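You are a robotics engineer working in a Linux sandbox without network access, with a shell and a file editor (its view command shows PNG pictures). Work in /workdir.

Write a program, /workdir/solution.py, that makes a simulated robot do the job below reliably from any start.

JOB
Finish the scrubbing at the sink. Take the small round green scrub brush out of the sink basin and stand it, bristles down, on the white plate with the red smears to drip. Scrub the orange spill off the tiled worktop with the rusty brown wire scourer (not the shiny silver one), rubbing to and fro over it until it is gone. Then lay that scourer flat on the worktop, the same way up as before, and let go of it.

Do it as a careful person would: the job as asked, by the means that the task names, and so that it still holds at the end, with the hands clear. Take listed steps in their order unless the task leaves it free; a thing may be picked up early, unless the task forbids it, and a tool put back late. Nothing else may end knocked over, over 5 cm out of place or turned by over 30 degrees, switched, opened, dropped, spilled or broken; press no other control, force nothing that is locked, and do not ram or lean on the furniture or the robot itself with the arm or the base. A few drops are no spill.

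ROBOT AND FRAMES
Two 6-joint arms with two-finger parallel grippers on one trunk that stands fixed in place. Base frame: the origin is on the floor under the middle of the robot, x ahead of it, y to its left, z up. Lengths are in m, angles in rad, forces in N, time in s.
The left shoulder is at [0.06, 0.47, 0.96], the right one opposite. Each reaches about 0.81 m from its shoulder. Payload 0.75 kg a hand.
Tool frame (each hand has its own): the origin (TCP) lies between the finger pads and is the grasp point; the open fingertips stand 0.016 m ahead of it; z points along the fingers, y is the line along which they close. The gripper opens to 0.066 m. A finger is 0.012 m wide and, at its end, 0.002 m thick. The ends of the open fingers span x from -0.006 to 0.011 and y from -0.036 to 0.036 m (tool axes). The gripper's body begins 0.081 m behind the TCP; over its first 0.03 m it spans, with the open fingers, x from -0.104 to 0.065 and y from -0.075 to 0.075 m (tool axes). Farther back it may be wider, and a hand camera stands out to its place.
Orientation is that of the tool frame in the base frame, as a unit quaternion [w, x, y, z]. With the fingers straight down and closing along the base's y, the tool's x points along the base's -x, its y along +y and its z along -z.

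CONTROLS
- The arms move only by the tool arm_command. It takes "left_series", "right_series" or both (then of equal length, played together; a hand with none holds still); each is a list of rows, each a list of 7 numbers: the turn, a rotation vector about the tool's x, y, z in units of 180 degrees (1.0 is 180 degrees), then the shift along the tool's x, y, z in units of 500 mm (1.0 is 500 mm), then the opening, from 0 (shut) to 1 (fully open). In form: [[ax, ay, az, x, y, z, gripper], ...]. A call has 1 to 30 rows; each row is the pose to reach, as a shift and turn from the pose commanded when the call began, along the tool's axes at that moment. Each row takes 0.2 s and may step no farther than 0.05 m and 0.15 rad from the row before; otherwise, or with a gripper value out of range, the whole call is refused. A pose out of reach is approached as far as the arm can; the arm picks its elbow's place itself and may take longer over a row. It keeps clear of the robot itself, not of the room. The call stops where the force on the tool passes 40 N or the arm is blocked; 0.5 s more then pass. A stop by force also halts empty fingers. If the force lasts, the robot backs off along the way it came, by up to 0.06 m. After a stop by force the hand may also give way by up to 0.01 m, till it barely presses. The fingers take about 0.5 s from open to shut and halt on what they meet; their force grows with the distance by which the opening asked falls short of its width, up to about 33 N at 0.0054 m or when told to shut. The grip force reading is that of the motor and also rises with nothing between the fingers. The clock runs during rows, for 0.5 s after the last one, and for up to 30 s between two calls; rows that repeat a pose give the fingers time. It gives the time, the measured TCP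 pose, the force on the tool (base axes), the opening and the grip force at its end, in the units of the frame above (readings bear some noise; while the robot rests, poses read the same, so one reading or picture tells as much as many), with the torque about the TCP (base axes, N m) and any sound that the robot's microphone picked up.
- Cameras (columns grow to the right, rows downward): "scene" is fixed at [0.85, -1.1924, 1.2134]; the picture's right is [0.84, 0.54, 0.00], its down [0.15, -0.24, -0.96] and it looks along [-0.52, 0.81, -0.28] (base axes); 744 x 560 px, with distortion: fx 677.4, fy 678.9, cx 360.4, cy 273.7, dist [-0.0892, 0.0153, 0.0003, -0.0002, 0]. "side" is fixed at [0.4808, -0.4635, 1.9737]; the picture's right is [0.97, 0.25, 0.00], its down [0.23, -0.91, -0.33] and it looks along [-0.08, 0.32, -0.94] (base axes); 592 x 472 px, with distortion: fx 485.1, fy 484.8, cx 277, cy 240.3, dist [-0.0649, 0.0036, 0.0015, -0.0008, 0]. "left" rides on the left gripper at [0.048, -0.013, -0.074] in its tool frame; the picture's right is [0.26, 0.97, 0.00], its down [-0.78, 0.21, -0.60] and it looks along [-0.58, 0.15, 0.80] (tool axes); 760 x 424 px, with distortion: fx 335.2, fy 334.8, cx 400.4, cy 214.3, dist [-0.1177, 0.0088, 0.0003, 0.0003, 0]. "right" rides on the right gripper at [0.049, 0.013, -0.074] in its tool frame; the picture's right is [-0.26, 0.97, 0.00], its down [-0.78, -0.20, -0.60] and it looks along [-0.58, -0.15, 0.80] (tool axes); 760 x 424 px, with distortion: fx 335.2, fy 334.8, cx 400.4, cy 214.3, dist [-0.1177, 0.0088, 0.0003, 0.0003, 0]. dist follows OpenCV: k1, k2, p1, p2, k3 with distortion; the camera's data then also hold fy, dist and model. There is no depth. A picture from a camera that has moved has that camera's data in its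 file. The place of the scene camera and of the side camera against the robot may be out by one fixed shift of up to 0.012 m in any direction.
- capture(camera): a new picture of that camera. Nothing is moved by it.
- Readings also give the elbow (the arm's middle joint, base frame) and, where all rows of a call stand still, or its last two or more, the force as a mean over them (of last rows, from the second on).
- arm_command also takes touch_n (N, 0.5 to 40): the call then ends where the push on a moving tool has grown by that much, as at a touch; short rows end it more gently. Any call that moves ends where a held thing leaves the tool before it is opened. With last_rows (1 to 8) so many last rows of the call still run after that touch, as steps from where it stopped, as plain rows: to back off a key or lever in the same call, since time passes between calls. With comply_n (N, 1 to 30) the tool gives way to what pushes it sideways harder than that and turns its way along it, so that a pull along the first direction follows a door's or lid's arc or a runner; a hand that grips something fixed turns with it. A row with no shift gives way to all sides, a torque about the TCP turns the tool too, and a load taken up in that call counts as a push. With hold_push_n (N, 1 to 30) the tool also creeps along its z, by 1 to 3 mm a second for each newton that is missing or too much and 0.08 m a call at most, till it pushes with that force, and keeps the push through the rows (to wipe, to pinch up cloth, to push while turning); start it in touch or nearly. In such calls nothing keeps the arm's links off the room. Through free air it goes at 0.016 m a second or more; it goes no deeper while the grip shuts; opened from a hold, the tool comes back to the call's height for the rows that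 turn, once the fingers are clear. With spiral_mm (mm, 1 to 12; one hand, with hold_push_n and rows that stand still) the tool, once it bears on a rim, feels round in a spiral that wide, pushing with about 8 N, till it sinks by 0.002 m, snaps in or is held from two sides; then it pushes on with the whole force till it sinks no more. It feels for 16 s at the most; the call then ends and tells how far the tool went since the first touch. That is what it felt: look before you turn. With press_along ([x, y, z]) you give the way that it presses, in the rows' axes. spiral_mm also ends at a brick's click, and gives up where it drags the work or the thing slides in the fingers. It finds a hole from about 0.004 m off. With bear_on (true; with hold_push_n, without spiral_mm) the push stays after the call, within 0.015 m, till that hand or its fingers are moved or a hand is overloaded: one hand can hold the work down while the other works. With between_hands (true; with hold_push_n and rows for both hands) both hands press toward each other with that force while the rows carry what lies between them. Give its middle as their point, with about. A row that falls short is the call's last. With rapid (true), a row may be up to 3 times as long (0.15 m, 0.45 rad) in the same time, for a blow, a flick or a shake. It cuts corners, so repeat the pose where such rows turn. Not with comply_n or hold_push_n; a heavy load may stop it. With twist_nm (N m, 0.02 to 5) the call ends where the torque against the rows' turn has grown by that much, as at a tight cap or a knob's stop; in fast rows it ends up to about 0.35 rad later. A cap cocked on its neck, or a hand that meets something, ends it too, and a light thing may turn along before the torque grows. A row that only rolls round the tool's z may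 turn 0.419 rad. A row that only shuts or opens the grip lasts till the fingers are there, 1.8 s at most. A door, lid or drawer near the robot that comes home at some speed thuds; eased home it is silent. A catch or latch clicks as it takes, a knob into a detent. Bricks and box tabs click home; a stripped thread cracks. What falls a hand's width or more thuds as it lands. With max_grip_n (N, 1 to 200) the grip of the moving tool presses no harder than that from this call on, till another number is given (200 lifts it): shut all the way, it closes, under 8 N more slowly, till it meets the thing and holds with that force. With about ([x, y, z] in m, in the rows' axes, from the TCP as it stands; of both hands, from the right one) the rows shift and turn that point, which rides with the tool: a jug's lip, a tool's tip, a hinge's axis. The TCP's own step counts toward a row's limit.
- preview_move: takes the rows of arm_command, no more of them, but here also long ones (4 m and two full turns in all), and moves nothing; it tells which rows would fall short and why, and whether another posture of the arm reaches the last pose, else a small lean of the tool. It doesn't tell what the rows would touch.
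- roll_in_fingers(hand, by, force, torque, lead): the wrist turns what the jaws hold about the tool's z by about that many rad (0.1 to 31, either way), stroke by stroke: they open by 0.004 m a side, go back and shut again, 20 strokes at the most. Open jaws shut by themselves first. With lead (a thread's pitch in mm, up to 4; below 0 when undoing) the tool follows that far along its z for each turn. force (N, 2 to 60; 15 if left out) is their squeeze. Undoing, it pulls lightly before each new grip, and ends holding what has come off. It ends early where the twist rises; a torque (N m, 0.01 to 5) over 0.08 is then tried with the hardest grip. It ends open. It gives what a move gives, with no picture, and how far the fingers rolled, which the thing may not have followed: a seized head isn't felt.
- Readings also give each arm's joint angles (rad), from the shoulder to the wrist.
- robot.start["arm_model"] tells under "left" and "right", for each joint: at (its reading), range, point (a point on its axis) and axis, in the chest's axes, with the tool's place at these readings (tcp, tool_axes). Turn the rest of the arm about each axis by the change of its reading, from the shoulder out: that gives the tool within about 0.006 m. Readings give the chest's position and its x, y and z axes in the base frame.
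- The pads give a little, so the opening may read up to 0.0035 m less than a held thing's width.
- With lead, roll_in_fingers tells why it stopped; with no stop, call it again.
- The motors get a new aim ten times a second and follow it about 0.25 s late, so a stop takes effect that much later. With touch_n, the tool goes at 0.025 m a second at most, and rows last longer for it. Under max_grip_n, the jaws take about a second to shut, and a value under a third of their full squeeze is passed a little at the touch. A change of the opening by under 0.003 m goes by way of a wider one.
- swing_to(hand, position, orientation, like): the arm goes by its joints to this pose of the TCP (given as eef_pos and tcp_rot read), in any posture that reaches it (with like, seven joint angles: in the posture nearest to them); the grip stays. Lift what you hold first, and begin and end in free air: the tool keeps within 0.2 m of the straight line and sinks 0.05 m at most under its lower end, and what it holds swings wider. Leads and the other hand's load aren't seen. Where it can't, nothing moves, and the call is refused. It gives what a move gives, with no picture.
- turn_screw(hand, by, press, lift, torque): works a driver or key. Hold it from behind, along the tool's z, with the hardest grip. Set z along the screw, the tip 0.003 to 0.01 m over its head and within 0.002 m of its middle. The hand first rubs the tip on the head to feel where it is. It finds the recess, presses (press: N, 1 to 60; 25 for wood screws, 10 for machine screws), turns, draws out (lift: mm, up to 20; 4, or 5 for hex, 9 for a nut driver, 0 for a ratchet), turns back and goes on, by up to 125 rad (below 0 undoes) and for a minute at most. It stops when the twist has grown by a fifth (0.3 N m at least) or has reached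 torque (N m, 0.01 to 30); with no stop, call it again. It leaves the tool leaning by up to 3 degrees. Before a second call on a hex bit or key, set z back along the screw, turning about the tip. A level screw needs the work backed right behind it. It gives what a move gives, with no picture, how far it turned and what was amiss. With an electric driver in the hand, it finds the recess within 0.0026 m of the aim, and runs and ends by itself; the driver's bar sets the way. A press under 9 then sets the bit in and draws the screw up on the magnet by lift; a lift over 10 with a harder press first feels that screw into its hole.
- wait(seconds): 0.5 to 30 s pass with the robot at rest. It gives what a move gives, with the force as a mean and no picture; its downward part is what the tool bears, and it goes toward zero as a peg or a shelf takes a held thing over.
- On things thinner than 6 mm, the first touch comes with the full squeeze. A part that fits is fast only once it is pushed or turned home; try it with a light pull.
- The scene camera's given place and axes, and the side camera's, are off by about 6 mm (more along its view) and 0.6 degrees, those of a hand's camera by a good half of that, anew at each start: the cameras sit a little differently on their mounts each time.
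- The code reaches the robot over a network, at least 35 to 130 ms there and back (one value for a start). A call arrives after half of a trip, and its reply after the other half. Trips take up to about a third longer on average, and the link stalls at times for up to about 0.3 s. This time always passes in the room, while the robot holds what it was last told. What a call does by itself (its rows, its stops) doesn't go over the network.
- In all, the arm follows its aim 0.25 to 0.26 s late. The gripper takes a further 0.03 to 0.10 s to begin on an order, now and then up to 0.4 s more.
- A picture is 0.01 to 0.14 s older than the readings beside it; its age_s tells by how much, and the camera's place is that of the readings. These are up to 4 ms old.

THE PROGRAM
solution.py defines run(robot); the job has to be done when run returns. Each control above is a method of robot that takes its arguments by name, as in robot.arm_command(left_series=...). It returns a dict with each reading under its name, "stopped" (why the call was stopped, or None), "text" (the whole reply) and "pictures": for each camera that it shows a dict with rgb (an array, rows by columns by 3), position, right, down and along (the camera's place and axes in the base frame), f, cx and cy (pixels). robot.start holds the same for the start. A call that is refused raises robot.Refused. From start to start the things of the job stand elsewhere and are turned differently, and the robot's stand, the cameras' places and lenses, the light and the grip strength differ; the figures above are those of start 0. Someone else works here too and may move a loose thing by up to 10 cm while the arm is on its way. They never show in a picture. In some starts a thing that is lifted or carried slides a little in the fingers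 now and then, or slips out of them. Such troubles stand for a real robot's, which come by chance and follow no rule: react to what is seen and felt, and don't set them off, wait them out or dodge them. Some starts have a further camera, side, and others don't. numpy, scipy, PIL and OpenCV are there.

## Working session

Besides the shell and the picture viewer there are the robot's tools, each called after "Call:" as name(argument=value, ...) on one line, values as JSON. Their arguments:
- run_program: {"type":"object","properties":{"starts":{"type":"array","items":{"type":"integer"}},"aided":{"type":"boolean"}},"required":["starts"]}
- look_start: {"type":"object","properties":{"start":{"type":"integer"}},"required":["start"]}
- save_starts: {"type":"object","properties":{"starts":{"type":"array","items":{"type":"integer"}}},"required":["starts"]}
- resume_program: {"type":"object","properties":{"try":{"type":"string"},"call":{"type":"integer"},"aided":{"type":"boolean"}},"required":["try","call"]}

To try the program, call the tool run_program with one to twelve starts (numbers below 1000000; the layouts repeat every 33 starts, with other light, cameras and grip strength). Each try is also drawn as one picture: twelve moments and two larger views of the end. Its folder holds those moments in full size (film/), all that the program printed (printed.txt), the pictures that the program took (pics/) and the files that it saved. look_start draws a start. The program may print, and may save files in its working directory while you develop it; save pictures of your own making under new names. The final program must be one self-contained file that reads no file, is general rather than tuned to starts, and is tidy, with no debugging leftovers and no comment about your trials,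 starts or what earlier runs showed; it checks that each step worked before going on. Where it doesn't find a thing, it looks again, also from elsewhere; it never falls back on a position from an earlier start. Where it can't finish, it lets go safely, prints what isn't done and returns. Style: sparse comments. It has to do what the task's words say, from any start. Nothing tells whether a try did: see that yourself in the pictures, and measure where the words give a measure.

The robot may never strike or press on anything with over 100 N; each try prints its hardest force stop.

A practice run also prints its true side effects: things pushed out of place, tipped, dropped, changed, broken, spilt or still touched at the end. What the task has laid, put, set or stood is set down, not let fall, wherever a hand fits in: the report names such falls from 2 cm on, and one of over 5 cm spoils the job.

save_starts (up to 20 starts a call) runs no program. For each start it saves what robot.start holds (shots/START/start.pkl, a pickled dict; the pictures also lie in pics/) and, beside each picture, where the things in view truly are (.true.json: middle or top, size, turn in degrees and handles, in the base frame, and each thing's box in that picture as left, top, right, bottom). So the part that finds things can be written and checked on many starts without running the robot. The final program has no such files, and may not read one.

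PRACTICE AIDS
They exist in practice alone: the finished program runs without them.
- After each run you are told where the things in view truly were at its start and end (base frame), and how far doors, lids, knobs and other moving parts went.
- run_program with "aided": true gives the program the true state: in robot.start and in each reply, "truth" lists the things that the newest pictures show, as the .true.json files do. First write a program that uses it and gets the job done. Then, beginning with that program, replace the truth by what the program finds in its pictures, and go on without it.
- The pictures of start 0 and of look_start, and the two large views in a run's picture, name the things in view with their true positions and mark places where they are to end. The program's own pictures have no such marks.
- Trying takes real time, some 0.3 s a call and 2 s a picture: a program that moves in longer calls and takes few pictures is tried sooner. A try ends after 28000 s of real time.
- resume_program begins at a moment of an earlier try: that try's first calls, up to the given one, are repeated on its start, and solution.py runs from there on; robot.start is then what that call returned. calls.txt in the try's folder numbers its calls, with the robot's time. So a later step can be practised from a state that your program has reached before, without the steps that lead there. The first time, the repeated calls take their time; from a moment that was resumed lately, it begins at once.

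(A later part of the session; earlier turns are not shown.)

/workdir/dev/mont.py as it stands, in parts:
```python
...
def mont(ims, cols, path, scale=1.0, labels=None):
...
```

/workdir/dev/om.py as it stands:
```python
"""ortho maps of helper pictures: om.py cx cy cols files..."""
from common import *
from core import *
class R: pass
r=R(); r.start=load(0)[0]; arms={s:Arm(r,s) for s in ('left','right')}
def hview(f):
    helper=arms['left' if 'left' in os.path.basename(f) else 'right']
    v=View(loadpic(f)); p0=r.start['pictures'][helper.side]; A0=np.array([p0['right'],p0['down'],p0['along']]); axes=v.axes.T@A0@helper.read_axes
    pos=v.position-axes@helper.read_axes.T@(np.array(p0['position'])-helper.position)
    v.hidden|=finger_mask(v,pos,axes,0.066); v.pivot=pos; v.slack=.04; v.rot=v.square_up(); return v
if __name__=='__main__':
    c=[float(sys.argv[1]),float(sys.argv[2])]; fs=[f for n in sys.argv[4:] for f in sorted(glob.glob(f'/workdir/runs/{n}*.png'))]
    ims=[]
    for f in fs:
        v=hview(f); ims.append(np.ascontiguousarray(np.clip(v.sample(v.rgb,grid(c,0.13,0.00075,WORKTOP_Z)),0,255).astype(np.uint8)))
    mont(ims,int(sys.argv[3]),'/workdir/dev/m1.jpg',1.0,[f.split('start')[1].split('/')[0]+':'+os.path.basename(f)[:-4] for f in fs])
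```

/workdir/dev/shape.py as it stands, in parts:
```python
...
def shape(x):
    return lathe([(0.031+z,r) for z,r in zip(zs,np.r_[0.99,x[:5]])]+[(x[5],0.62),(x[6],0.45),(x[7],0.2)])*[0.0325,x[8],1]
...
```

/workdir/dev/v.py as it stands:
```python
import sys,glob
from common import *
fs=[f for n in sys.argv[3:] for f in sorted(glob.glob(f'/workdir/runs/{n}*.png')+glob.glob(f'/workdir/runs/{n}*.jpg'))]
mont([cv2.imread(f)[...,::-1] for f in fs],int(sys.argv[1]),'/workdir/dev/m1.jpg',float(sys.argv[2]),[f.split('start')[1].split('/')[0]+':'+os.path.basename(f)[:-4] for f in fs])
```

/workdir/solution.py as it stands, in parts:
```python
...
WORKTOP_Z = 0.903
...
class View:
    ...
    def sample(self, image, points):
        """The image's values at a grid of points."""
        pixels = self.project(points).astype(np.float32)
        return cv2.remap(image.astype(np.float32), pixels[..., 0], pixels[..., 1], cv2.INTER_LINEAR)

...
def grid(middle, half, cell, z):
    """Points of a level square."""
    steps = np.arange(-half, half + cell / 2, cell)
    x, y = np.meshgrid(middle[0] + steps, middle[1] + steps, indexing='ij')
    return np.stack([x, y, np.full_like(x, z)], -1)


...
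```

Call:
run_program(starts=[215,216,217,218,219,220,221,222,223,224])

```text
start 215: the program ran to its end; ended at 377 s after 282 calls; force stops 0; side effects: none; picture: runs/093_start215/film.png
truly, at the start (base frame, m): palm scrub brush middle [0.54, -0.185, 0.723], turned 150.0 degrees; side plate middle [0.55, 0.12, 0.913], turned -90.0 degrees; worn rusty scourer middle [0.43, 0.368, 0.92], turned -133.0 degrees; tiled worktop top [0.62, 0.77, 0.903], turned -90.0 degrees; cereal bowl middle [0.6, 0.5, 0.937], turned -90.0 degrees; top drawer middle [0.552, 0.32, 0.767], slid to 0.0 (shut 0.0, open 0.64); dish brush middle [0.685, 0.275, 0.923], turned -86.0 degrees
truly, at the end (base frame, m): palm scrub brush middle [0.577, 0.119, 0.936], turned -59.0 degrees; side plate middle [0.577, 0.118, 0.913], turned -95.0 degrees; worn rusty scourer middle [0.36, 0.168, 0.921]; tiled worktop top [0.62, 0.77, 0.903], turned -90.0 degrees; cereal bowl middle [0.6, 0.5, 0.937], turned -90.0 degrees; rubber sink stopper middle [0.37, 0.75, 0.917], turned -90.0 degrees; top drawer middle [0.552, 0.32, 0.767], slid to 0.0 (shut 0.0, open 0.64)
truly, parts that move: top drawer slides from 0 (shut) to 640 (open) mm: 0 at the start, 0 to 0 on the way, 0 at the end; cream cleanser flip lid turns from 0 (shut) to 150 (open) degrees: -0 at the start, -0 to -0 on the way, -0 at the end; tap spout turns from 0 (shut) to 55 (open) degrees: 0 at the start, 0 to 0 on the way, 0 at the end; temperature knob turns from 0 (shut) to 80 (open) degrees: -0 at the start, -0 to -0 on the way, -0 at the end; second drawer slides from 0 (shut) to 640 (open) mm: 0 at the start, 0 to 0 on the way, 0 at the end; spray bottle trigger turns from 0 (shut) to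 20 (open) degrees: -0 at the start, -0 to -0 on the way, -0 at the end

start 216: the program ran to its end; ended at 313 s after 210 calls; force stops 0; side effects: none; picture: runs/093_start216/film.png
truly, at the start (base frame, m): palm scrub brush middle [0.592, -0.448, 0.723], turned -100.0 degrees; side plate middle [0.55, -0.08, 0.913], turned -90.0 degrees; worn rusty scourer middle [0.486, 0.126, 0.92], turned -16.0 degrees; tiled worktop top [0.62, 0.57, 0.903], turned -90.0 degrees; top drawer middle [0.552, 0.12, 0.767], slid to 0.0 (shut 0.0, open 0.64); cereal bowl middle [0.6, 0.3, 0.937], turned -90.0 degrees; dish brush middle [0.685, 0.075, 0.923], turned -86.0 degrees
truly, at the end (base frame, m): palm scrub brush middle [0.575, -0.075, 0.936], turned -138.0 degrees; side plate middle [0.577, -0.076, 0.913], turned -89.0 degrees; worn rusty scourer middle [0.365, -0.01, 0.92]; rubber sink stopper middle [0.37, 0.55, 0.917], turned -90.0 degrees; sponge middle [0.4, 0.75, 0.919], turned -90.0 degrees; cereal bowl middle [0.6, 0.3, 0.937], turned -90.0 degrees
truly, parts that move: top drawer slides from 0 (shut) to 640 (open) mm: 0 at the start, 0 to 0 on the way, 0 at the end; cream cleanser flip lid turns from 0 (shut) to 150 (open) degrees: -0 at the start, -0 to -0 on the way, -0 at the end; tap spout turns from 0 (shut) to 55 (open) degrees: 0 at the start, 0 to 0 on the way, 0 at the end; temperature knob turns from 0 (shut) to 80 (open) degrees: -0 at the start, -0 to -0 on the way, -0 at the end; tap lever turns from 0 (shut) to 28 (open) degrees: 0 at the start, 0 to 0 on the way, 0 at the end; soap pump slides from 0 (shut) to 13 (open) mm: -0 at the start, -0 to -0 on the way, -0 at the end; left sink cupboard door turns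 from 0 (shut) to 88 (open) degrees: 0 at the start, 0 to 0 on the way, 0 at the end; second drawer slides from 0 (shut) to 640 (open) mm: 0 at the start, 0 to 0 on the way, 0 at the end

start 217: the program ran to its end; ended at 328 s after 210 calls; force stops 0; side effects: none; picture: runs/093_start217/film.png
truly, at the start (base frame, m): palm scrub brush middle [0.539, -0.465, 0.723], turned 135.0 degrees; side plate middle [0.55, -0.08, 0.913], turned -90.0 degrees; worn rusty scourer middle [0.3, 0.12, 0.92], turned -111.0 degrees; tiled worktop top [0.62, 0.57, 0.903], turned -90.0 degrees; top drawer middle [0.552, 0.12, 0.767], slid to 0.0 (shut 0.0, open 0.64); cereal bowl middle [0.6, 0.3, 0.937], turned -90.0 degrees; dish brush middle [0.685, 0.075, 0.923], turned -86.0 degrees
truly, at the end (base frame, m): palm scrub brush middle [0.567, -0.067, 0.936], turned 3.0 degrees; side plate middle [0.574, -0.071, 0.913], turned -85.0 degrees; worn rusty scourer middle [0.345, 0.007, 0.921]; rubber sink stopper middle [0.37, 0.55, 0.917], turned -90.0 degrees; sponge middle [0.4, 0.75, 0.919], turned -90.0 degrees; cereal bowl middle [0.6, 0.3, 0.937], turned -90.0 degrees
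truly, parts that move: top drawer slides from 0 (shut) to 640 (open) mm: 0 at the start, 0 to 0 on the way, 0 at the end; cream cleanser flip lid turns from 0 (shut) to 150 (open) degrees: -0 at the start, -0 to -0 on the way, -0 at the end; tap spout turns from 0 (shut) to 55 (open) degrees: 0 at the start, 0 to 0 on the way, 0 at the end; temperature knob turns from 0 (shut) to 80 (open) degrees: -0 at the start, -0 to -0 on the way, -0 at the end; tap lever turns from 0 (shut) to 28 (open) degrees: 0 at the start, 0 to 0 on the way, 0 at the end; dispenser neck turns from 0 (shut) to 60 (open) degrees: 0 at the start, 0 to 0 on the way, 0 at the end; soap pump slides from 0 (shut) to 13 (open) mm: -0 at the start, -0 to -0 on the way, -0 at the end; right sink cupboard door turns from 0 (shut) to 108 (open) degrees: 0 at the start, 0 to 0 on the way, 0 at the end

start 218: the program ran to its end; ended at 435 s after 306 calls; force stops 0; side effects: none; picture: runs/093_start218/film.png
truly, at the start (base frame, m): palm scrub brush middle [0.629, -0.222, 0.723], turned -52.0 degrees; side plate middle [0.55, 0.12, 0.913], turned -90.0 degrees; worn rusty scourer middle [0.314, 0.232, 0.92], turned -61.0 degrees; tiled worktop top [0.62, 0.77, 0.903], turned -90.0 degrees; dish brush middle [0.685, 0.275, 0.923], turned -86.0 degrees; top drawer middle [0.552, 0.32, 0.767], slid to 0.0 (shut 0.0, open 0.64)
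truly, at the end (base frame, m): palm scrub brush middle [0.572, 0.112, 0.936], turned 110.0 degrees; side plate middle [0.575, 0.117, 0.913], turned -96.0 degrees; worn rusty scourer middle [0.325, 0.164, 0.92]; cereal bowl middle [0.6, 0.5, 0.937], turned -90.0 degrees; rubber sink stopper middle [0.37, 0.75, 0.917], turned -90.0 degrees; top drawer middle [0.552, 0.32, 0.767], slid to 0.0 (shut 0.0, open 0.64)
truly, parts that move: top drawer slides from 0 (shut) to 640 (open) mm: 0 at the start, 0 to 0 on the way, 0 at the end; cream cleanser flip lid turns from 0 (shut) to 150 (open) degrees: -0 at the start, -0 to -0 on the way, -0 at the end; tap spout turns from 0 (shut) to 55 (open) degrees: 0 at the start, 0 to 0 on the way, 0 at the end; temperature knob turns from 0 (shut) to 80 (open) degrees: -0 at the start, -0 to -0 on the way, -0 at the end; tap lever turns from 0 (shut) to 28 (open) degrees: 0 at the start, 0 to 0 on the way, 0 at the end; second drawer slides from 0 (shut) to 640 (open) mm: 0 at the start, 0 to 0 on the way, 0 at the end; spray bottle trigger turns from 0 (shut) to 20 (open) degrees: -0 at the start, -0 to -0 on the way, -0 at the end

start 219: the program ran to its end; ended at 293 s after 194 calls; force stops 0; side effects: none; picture: runs/093_start219/film.png
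truly, at the start (base frame, m): palm scrub brush middle [0.621, -0.42, 0.723], turned -122.0 degrees; side plate middle [0.55, -0.08, 0.913], turned -90.0 degrees; worn rusty scourer middle [0.29, 0.026, 0.92], turned 86.0 degrees; top drawer middle [0.552, 0.12, 0.767], slid to 0.0 (shut 0.0, open 0.64); dish brush middle [0.685, 0.075, 0.923], turned -86.0 degrees; cereal bowl middle [0.6, 0.3, 0.937], turned -90.0 degrees
truly, at the end (base frame, m): palm scrub brush middle [0.576, -0.082, 0.936], turned -139.0 degrees; side plate middle [0.575, -0.078, 0.913], turned -90.0 degrees; worn rusty scourer middle [0.337, 0.018, 0.92]; rubber sink stopper middle [0.37, 0.55, 0.917], turned -90.0 degrees; sponge middle [0.4, 0.75, 0.919], turned -90.0 degrees; cereal bowl middle [0.6, 0.3, 0.937], turned -90.0 degrees
truly, parts that move: top drawer slides from 0 (shut) to 640 (open) mm: 0 at the start, 0 to 0 on the way, 0 at the end; cream cleanser flip lid turns from 0 (shut) to 150 (open) degrees: -0 at the start, -0 to -0 on the way, -0 at the end; tap spout turns from 0 (shut) to 55 (open) degrees: 0 at the start, 0 to 0 on the way, 0 at the end; temperature knob turns from 0 (shut) to 80 (open) degrees: -0 at the start, -0 to -0 on the way, -0 at the end; tap lever turns from 0 (shut) to 28 (open) degrees: 0 at the start, 0 to 0 on the way, 0 at the end; dispenser neck turns from 0 (shut) to 60 (open) degrees: 0 at the start, 0 to 0 on the way, 0 at the end; soap pump slides from 0 (shut) to 13 (open) mm: -0 at the start, -0 to -0 on the way, -0 at the end; left sink cupboard door turns from 0 (shut) to 88 (open) degrees: 0 at the start, 0 to 0 on the way, 0 at the end

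start 220: the program ran to its end; ended at 351 s after 260 calls; force stops 0; side effects: none; picture: runs/093_start220/film.png
truly, at the start (base frame, m): palm scrub brush middle [0.533, -0.184, 0.723], turned -2.0 degrees; side plate middle [0.55, 0.12, 0.913], turned -90.0 degrees; worn rusty scourer middle [0.449, 0.326, 0.92], turned 167.0 degrees; tiled worktop top [0.62, 0.77, 0.903], turned -90.0 degrees; dish brush middle [0.685, 0.275, 0.923], turned -86.0 degrees; cereal bowl middle [0.6, 0.5, 0.937], turned -90.0 degrees; top drawer middle [0.552, 0.32, 0.767], slid to 0.0 (shut 0.0, open 0.64)
truly, at the end (base frame, m): palm scrub brush middle [0.574, 0.119, 0.936], turned -26.0 degrees; side plate middle [0.576, 0.118, 0.913], turned -91.0 degrees; worn rusty scourer middle [0.357, 0.15, 0.92]; tiled worktop top [0.62, 0.77, 0.903], turned -90.0 degrees; cereal bowl middle [0.6, 0.5, 0.937], turned -90.0 degrees; rubber sink stopper middle [0.37, 0.75, 0.917], turned -90.0 degrees; top drawer middle [0.552, 0.32, 0.767], slid to 0.0 (shut 0.0, open 0.64)
truly, parts that move: top drawer slides from 0 (shut) to 640 (open) mm: 0 at the start, 0 to 0 on the way, 0 at the end; cream cleanser flip lid turns from 0 (shut) to 150 (open) degrees: -0 at the start, -0 to -0 on the way, -0 at the end; tap spout turns from 0 (shut) to 55 (open) degrees: 0 at the start, 0 to 0 on the way, 0 at the end; left sink cupboard door turns from 0 (shut) to 88 (open) degrees: 0 at the start, 0 to 0 on the way, 0 at the end; second drawer slides from 0 (shut) to 640 (open) mm: 0 at the start, 0 to 0 on the way, 0 at the end; spray bottle trigger turns from 0 (shut) to 20 (open) degrees: -0 at the start, -0 to -0 on the way, -0 at the end

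start 221: the program ran to its end; ended at 312 s after 210 calls; force stops 0; side effects: none; picture: runs/093_start221/film.png
truly, at the start (base frame, m): palm scrub brush middle [0.617, -0.226, 0.723], turned 8.0 degrees; side plate middle [0.6, 0.17, 0.913], turned -90.0 degrees; worn rusty scourer middle [0.376, 0.285, 0.92], turned -105.0 degrees; tiled worktop top [0.67, 0.82, 0.903], turned -90.0 degrees
truly, at the end (base frame, m): palm scrub brush middle [0.622, 0.168, 0.936], turned -33.0 degrees; side plate middle [0.622, 0.168, 0.913], turned -91.0 degrees; worn rusty scourer middle [0.362, 0.183, 0.921]; tiled worktop top [0.67, 0.82, 0.903], turned -90.0 degrees; cereal bowl middle [0.65, 0.55, 0.937], turned -90.0 degrees; rubber sink stopper middle [0.42, 0.8, 0.917], turned -90.0 degrees; top drawer middle [0.602, 0.37, 0.767], slid to 0.0 (shut 0.0, open 0.64)
truly, parts that move: top drawer slides from 0 (shut) to 640 (open) mm: 0 at the start, 0 to 0 on the way, 0 at the end; cream cleanser flip lid turns from 0 (shut) to 150 (open) degrees: -0 at the start, -0 to -0 on the way, -0 at the end; tap spout turns from 0 (shut) to 55 (open) degrees: 0 at the start, 0 to 0 on the way, 0 at the end; temperature knob turns from 0 (shut) to 80 (open) degrees: -0 at the start, -0 to -0 on the way, -0 at the end; tap lever turns from 0 (shut) to 28 (open) degrees: 0 at the start, 0 to 0 on the way, 0 at the end; dispenser neck turns from 0 (shut) to 60 (open) degrees: 0 at the start, 0 to 0 on the way, 0 at the end; soap pump slides from 0 (shut) to 13 (open) mm: -0 at the start, -0 to -0 on the way, -0 at the end; second drawer slides from 0 (shut) to 640 (open) mm: 0 at the start, 0 to 0 on the way, 0 at the end

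start 222: the program ran to its end; ended at 372 s after 253 calls; force stops 0; side effects: none; picture: runs/093_start222/film.png
truly, at the start (base frame, m): palm scrub brush middle [0.716, -0.213, 0.723], turned -179.0 degrees; side plate middle [0.55, 0.12, 0.913], turned -90.0 degrees; worn rusty scourer middle [0.342, 0.352, 0.92], turned 76.0 degrees; tiled worktop top [0.62, 0.77, 0.903], turned -90.0 degrees; dish brush middle [0.685, 0.275, 0.923], turned -86.0 degrees; top drawer middle [0.552, 0.32, 0.767], slid to 0.0 (shut 0.0, open 0.64)
truly, at the end (base frame, m): palm scrub brush middle [0.583, 0.13, 0.936], turned -55.0 degrees; side plate middle [0.579, 0.121, 0.913], turned -90.0 degrees; worn rusty scourer middle [0.334, 0.179, 0.921]; tiled worktop top [0.62, 0.77, 0.903], turned -90.0 degrees; cereal bowl middle [0.6, 0.5, 0.937], turned -90.0 degrees; rubber sink stopper middle [0.37, 0.75, 0.917], turned -90.0 degrees; top drawer middle [0.552, 0.32, 0.767], slid to 0.0 (shut 0.0, open 0.64)
truly, parts that move: top drawer slides from 0 (shut) to 640 (open) mm: 0 at the start, 0 to 0 on the way, 0 at the end; cream cleanser flip lid turns from 0 (shut) to 150 (open) degrees: -0 at the start, -0 to -0 on the way, -0 at the end; tap spout turns from 0 (shut) to 55 (open) degrees: 0 at the start, 0 to 0 on the way, 0 at the end; temperature knob turns from 0 (shut) to 80 (open) degrees: -0 at the start, -0 to -0 on the way, -0 at the end; tap lever turns from 0 (shut) to 28 (open) degrees: 0 at the start, 0 to 0 on the way, 0 at the end; soap pump slides from 0 (shut) to 13 (open) mm: -0 at the start, -0 to -0 on the way, -0 at the end; spray bottle trigger turns from 0 (shut) to 20 (open) degrees: -0 at the start, -0 to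 -0 on the way, -0 at the end; second drawer slides from 0 (shut) to 640 (open) mm: 0 at the start, 0 to 0 on the way, 0 at the end

start 223: the program ran to its end; ended at 684 s after 468 calls; force stops 0; side effects: none; picture: runs/093_start223/film.png
truly, at the start (base frame, m): palm scrub brush middle [0.675, -0.209, 0.723], turned 115.0 degrees; side plate middle [0.55, 0.17, 0.913], turned -90.0 degrees; worn rusty scourer middle [0.367, 0.304, 0.92], turned 150.0 degrees; dish rack middle [0.68, -0.925, 0.966], turned 0.0 degrees; dish brush middle [0.685, 0.325, 0.923], turned -86.0 degrees; cereal bowl middle [0.6, 0.55, 0.937], turned -90.0 degrees
truly, at the end (base frame, m): palm scrub brush middle [0.582, 0.166, 0.936], turned 149.0 degrees; side plate middle [0.579, 0.165, 0.913], turned -90.0 degrees; worn rusty scourer middle [0.349, 0.25, 0.921]; cereal bowl middle [0.6, 0.55, 0.937], turned -90.0 degrees; rubber sink stopper middle [0.37, 0.8, 0.917], turned -90.0 degrees; top drawer middle [0.552, 0.37, 0.767], slid to 0.0 (shut 0.0, open 0.64); dish brush middle [0.685, 0.325, 0.923], turned -86.0 degrees
truly, parts that move: top drawer slides from 0 (shut) to 640 (open) mm: 0 at the start, 0 to 0 on the way, 0 at the end; cream cleanser flip lid turns from 0 (shut) to 150 (open) degrees: -0 at the start, -0 to -0 on the way, -0 at the end; tap spout turns from 0 (shut) to 55 (open) degrees: 0 at the start, 0 to 0 on the way, 0 at the end; temperature knob turns from 0 (shut) to 80 (open) degrees: -0 at the start, -0 to -0 on the way, -0 at the end; tap lever turns from 0 (shut) to 28 (open) degrees: 0 at the start, 0 to 0 on the way, 0 at the end; soap pump slides from 0 (shut) to 13 (open) mm: -0 at the start, -0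 to -0 on the way, -0 at the end; dispenser neck turns from 0 (shut) to 60 (open) degrees: 0 at the start, 0 to 0 on the way, 0 at the end; second drawer slides from 0 (shut) to 640 (open) mm: 0 at the start, 0 to 0 on the way, 0 at the end

start 224: the program ran to its end; ended at 426 s after 291 calls; force stops 0; side effects: none; picture: runs/093_start224/film.png
truly, at the start (base frame, m): palm scrub brush middle [0.553, -0.177, 0.723], turned 10.0 degrees; side plate middle [0.55, 0.22, 0.913], turned -90.0 degrees; worn rusty scourer middle [0.294, 0.34, 0.92], turned 63.0 degrees
truly, at the end (base frame, m): palm scrub brush middle [0.58, 0.224, 0.936], turned -23.0 degrees; side plate middle [0.578, 0.221, 0.913], turned -91.0 degrees; worn rusty scourer middle [0.403, 0.155, 0.921]; cereal bowl middle [0.6, 0.6, 0.937], turned -90.0 degrees; top drawer middle [0.552, 0.42, 0.767], slid to 0.0 (shut 0.0, open 0.64); rubber sink stopper middle [0.37, 0.85, 0.917], turned -90.0 degrees; dish brush middle [0.685, 0.375, 0.923], turned -86.0 degrees
truly, parts that move: top drawer slides from 0 (shut) to 640 (open) mm: 0 at the start, 0 to 0 on the way, 0 at the end; cream cleanser flip lid turns from 0 (shut) to 150 (open) degrees: -0 at the start, -0 to -0 on the way, -0 at the end; tap spout turns from 0 (shut) to 55 (open) degrees: 0 at the start, 0 to 0 on the way, 0 at the end; soap pump slides from 0 (shut) to 13 (open) mm: -0 at the start, -0 to -0 on the way, -0 at the end; second drawer slides from 0 (shut) to 640 (open) mm: 0 at the start, 0 to 0 on the way, 0 at the end; spray bottle trigger turns from 0 (shut) to 20 (open) degrees: -0 at the start, -0 to -0 on the way, -0 at the end
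Trying again: the scourer is not firmly in the fingers.
```

```bash
cd /workdir; cp solution.py old/solution_093.py; grep . runs/093*/printed.txt; cd dev; cat fin.py; python3 fin.py 4 093
```

```text
runs/093_start224/printed.txt:Trying again: the scourer is not firmly in the fingers.
"""ortho maps of the last lookout picture of runs: fin.py cols RUNprefix..."""
from om import *
import json
ims=[];names=[]
for d in [d for n in sys.argv[2:] for d in sorted(glob.glob(f'/workdir/runs/{n}*'))]:
    s=int(d.split('start')[1])%33
    P=(0.55,-0.08) if s in (0,2,3,6,7,11,13,18,19,21,28,29,30,31,32) else (0.55,0.12) if s in (1,8,9,12,14,17,20,22,24) else (0.55,0.17) if s in (10,16,25) else (0.55,0.22) if s in (4,26,27) else (0.6,0.17)
    helper='left' if P[1]<0 else 'right'
    f=sorted(glob.glob(d+f'/pics/*_{helper}.png'))[-1]
    v=hview(f); ims.append(np.ascontiguousarray(np.clip(v.sample(v.rgb,grid([P[0]-0.145,P[1]],0.105,0.0008,WORKTOP_Z)),0,255).astype(np.uint8)))
    names.append(d.split('start')[1]+':'+os.path.basename(f)[:-4])
mont(ims,int(sys.argv[1]),'/workdir/dev/m1.jpg',1.0,names)
```

View /workdir/dev/m1.jpg

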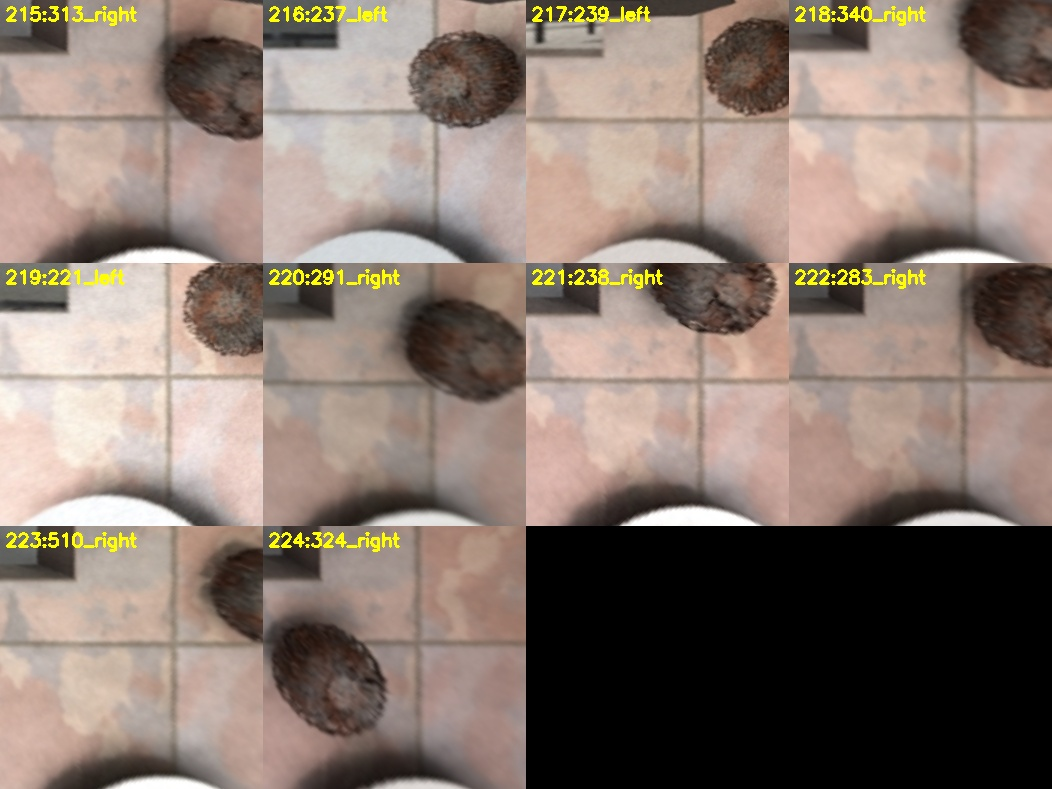

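```bash
cd /workdir; for s in 224 223; do echo == $s; paste <(grep capture runs/093_start$s/calls.txt | cut -d' ' -f1,2) <(ls runs/093_start$s/pics | grep png | grep -v '^000') | tail -n +24 | tr '\n\t' '; '; echo; ls runs/093_start$s/film | tr '\n' ' '; done; tail -32 runs/093_start224/calls.txt | tr '\n' ';'; cd dev; python3 v.py 4 0.52 $(ls ../runs/093_start224/pics | grep png | tail -20 | sed 's/.png//; s/^/093_start224\/pics\//')
```

```text
== 224
109 156.1 130_left.png;125 171.4 148_left.png;127 176.3 151_right.png;131 179.8 155_left.png;133 181.3 157_left.png;135 182.9 159_left.png;137 184.6 161_left.png;139 185.9 164_left.png;141 187.0 166_left.png;147 196.6 173_right.png;158 220.6 186_left.png;163 227.9 191_right.png;173 238.7 202_left.png;176 248.6 206_left.png;179 255.6 209_right.png;182 262.3 213_left.png;184 267.2 215_left.png;200 282.1 232_left.png;202 287.2 234_right.png;206 290.6 238_left.png;208 292.1 241_left.png;210 293.8 243_left.png;212 295.3 245_left.png;214 296.4 247_left.png;216 297.3 249_left.png;218 298.2 251_left.png;224 308.0 258_right.png;264 377.3 301_right.png;269 388.0 307_right.png;279 398.4 317_left.png;282 408.2 321_left.png;285 415.0 324_right.png;288 422.0 327_left.png;290 423.0 329_left.png;
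00_0s.png 01_29s.png 02_50s.png 03_74s.png 04_99s.png 05_120s.png 06_157s.png 07_186s.png 08_233s.png 09_292s.png 10_345s.png 11_426s.png == 223
111 160.9 133_left.png;113 162.6 135_left.png;115 164.4 137_left.png;117 166.0 140_left.png;119 167.0 142_left.png;125 177.6 149_right.png;179 277.8 211_right.png;294 441.7 334_right.png;334 491.0 376_right.png;365 526.0 409_right.png;370 536.2 414_right.png;380 547.7 425_left.png;383 557.3 428_left.png;386 563.7 431_right.png;389 570.6 434_left.png;404 585.8 450_left.png;406 591.2 452_right.png;411 596.0 457_left.png;413 597.6 459_left.png;415 599.5 461_left.png;417 601.1 463_left.png;423 611.9 470_right.png;442 635.2 489_right.png;447 645.5 495_right.png;456 656.2 504_left.png;459 665.9 507_left.png;462 672.3 510_right.png;465 679.2 514_left.png;467 680.3 516_left.png;
00_0s.png 01_31s.png 02_71s.png 03_96s.png 04_122s.png 05_177s.png 06_220s.png 07_305s.png 08_378s.png 09_467s.png 10_640s.png 11_684s.png 260 372.2 s arm_command;261 374.2 s arm_command;262 376.4 s arm_command;263 377.2 s arm_command;264 377.3 s capture;265 382.0 s arm_command;266 383.8 s arm_command;267 385.4 s arm_command;268 387.9 s arm_command;269 388.0 s capture;270 389.2 s arm_command;271 390.2 s arm_command;272 391.2 s arm_command;273 392.0 s arm_command;274 392.8 s arm_command;275 394.8 s arm_command;276 395.5 s arm_command;277 397.1 s arm_command;278 398.3 s arm_command;279 398.4 s capture;280 403.0 s arm_command;281 408.0 s arm_command;282 408.2 s capture;283 411.0 s arm_command;284 414.9 s arm_command;285 415.0 s capture;286 419.0 s arm_command;287 421.9 s arm_command;288 422.0 s capture;289 423.0 s arm_command;290 423.0 s capture;291 426.1 s arm_command;
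```

View /workdir/dev/m1.jpg

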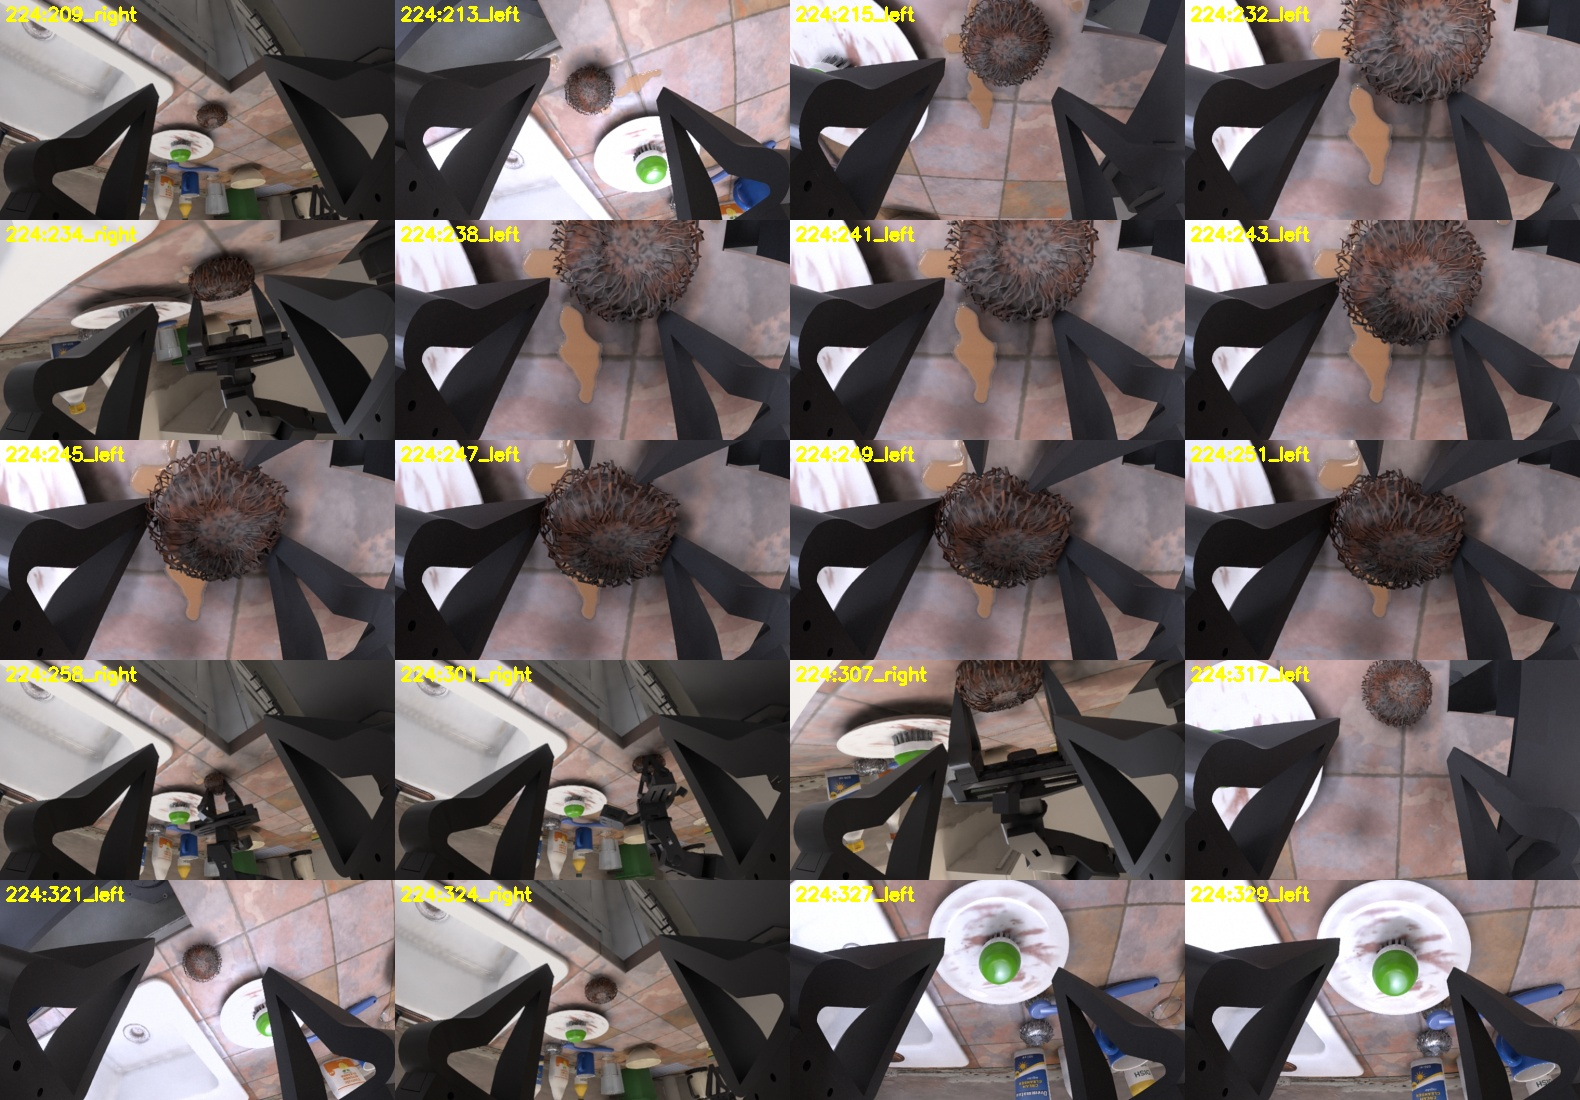

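```bash
cd /workdir/dev; cat > q.py <<'E'
from om import *
ims=[];names=[]
for s,P,ns in ((224,(0.55,0.22),['209_right','301_right']),(223,(0.55,0.17),['211_right','334_right','409_right','431_right','489_right','510_right'])):
    for n in ns:
        v=hview(f'/workdir/runs/093_start{s}/pics/{n}.png')
        ims.append(np.ascontiguousarray(np.clip(v.sample(v.rgb,grid([P[0]-0.145,P[1]],0.105,0.00056,WORKTOP_Z)),0,255).astype(np.uint8))); names.append(f'{s}:{n}')
for n in ('166_left','186_left','191_right','202_left'):
    im=cv2.imread(f'/workdir/runs/093_start224/pics/{n}.png')[...,::-1]
    ims.append(np.ascontiguousarray(cv2.resize(im[:,200:624],ims[0].shape[1::-1]))); names.append('224:'+n)
mont(ims,4,'/workdir/dev/m1.jpg',1.0,names)
E
python3 q.py; cd ..; cmp solution.py runs/093_start224/solution.py && echo same as tried; grep -n "open(\|truth\|print(\|#" solution.py
```

```text
same as tried
15:# The robot.
45:# The furniture's sizes; those of the sink count from its near left corner.
57:# The things' sizes; outlines are (height, radius).
131:        # The camera may truly be turned about the pivot by some slack (rad).
1059:        # What to add to places seen from the helper's lookout to get them as the worker sees them.
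1314:                print(f'Trying again: {trouble}.')
1330:        # The height at which each TCP reads when its fingertips touch the worktop.
1659:                print(f'Trying again: {trouble}.')
1679:        print(f'Not done: {undone} ({trouble}).')
1684:            print(f'Not done: drawing the {arm.side} hand back ({trouble}).')
```

View /workdir/dev/m1.jpg

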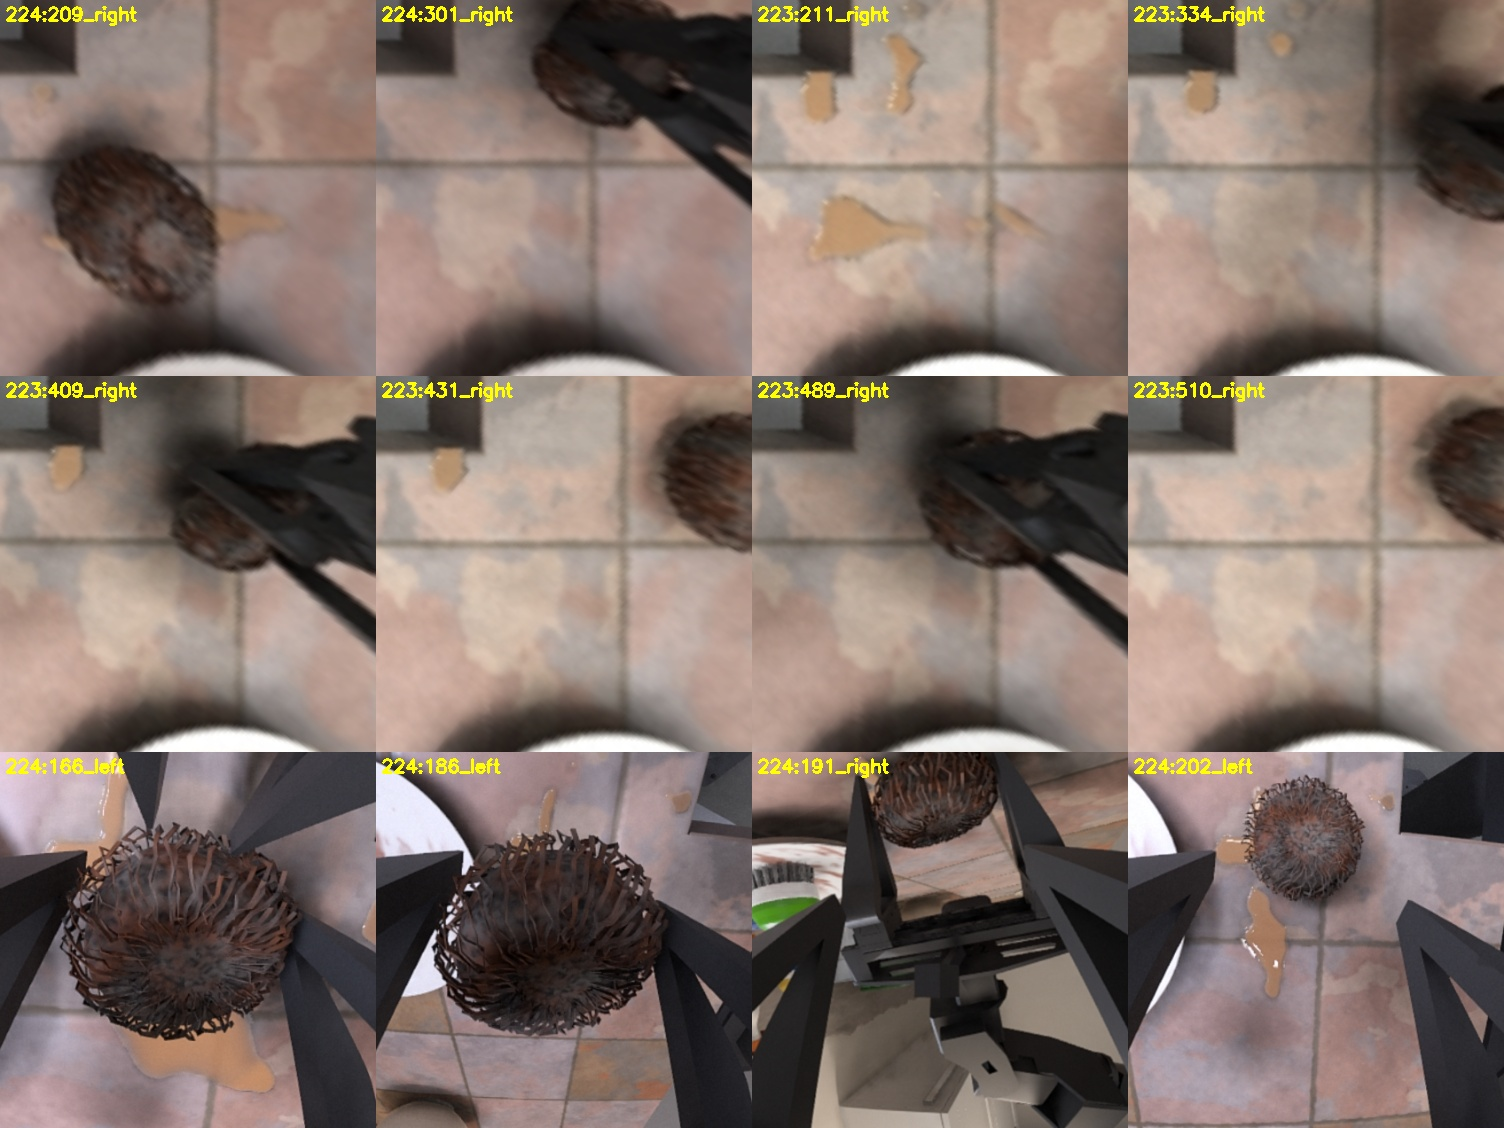

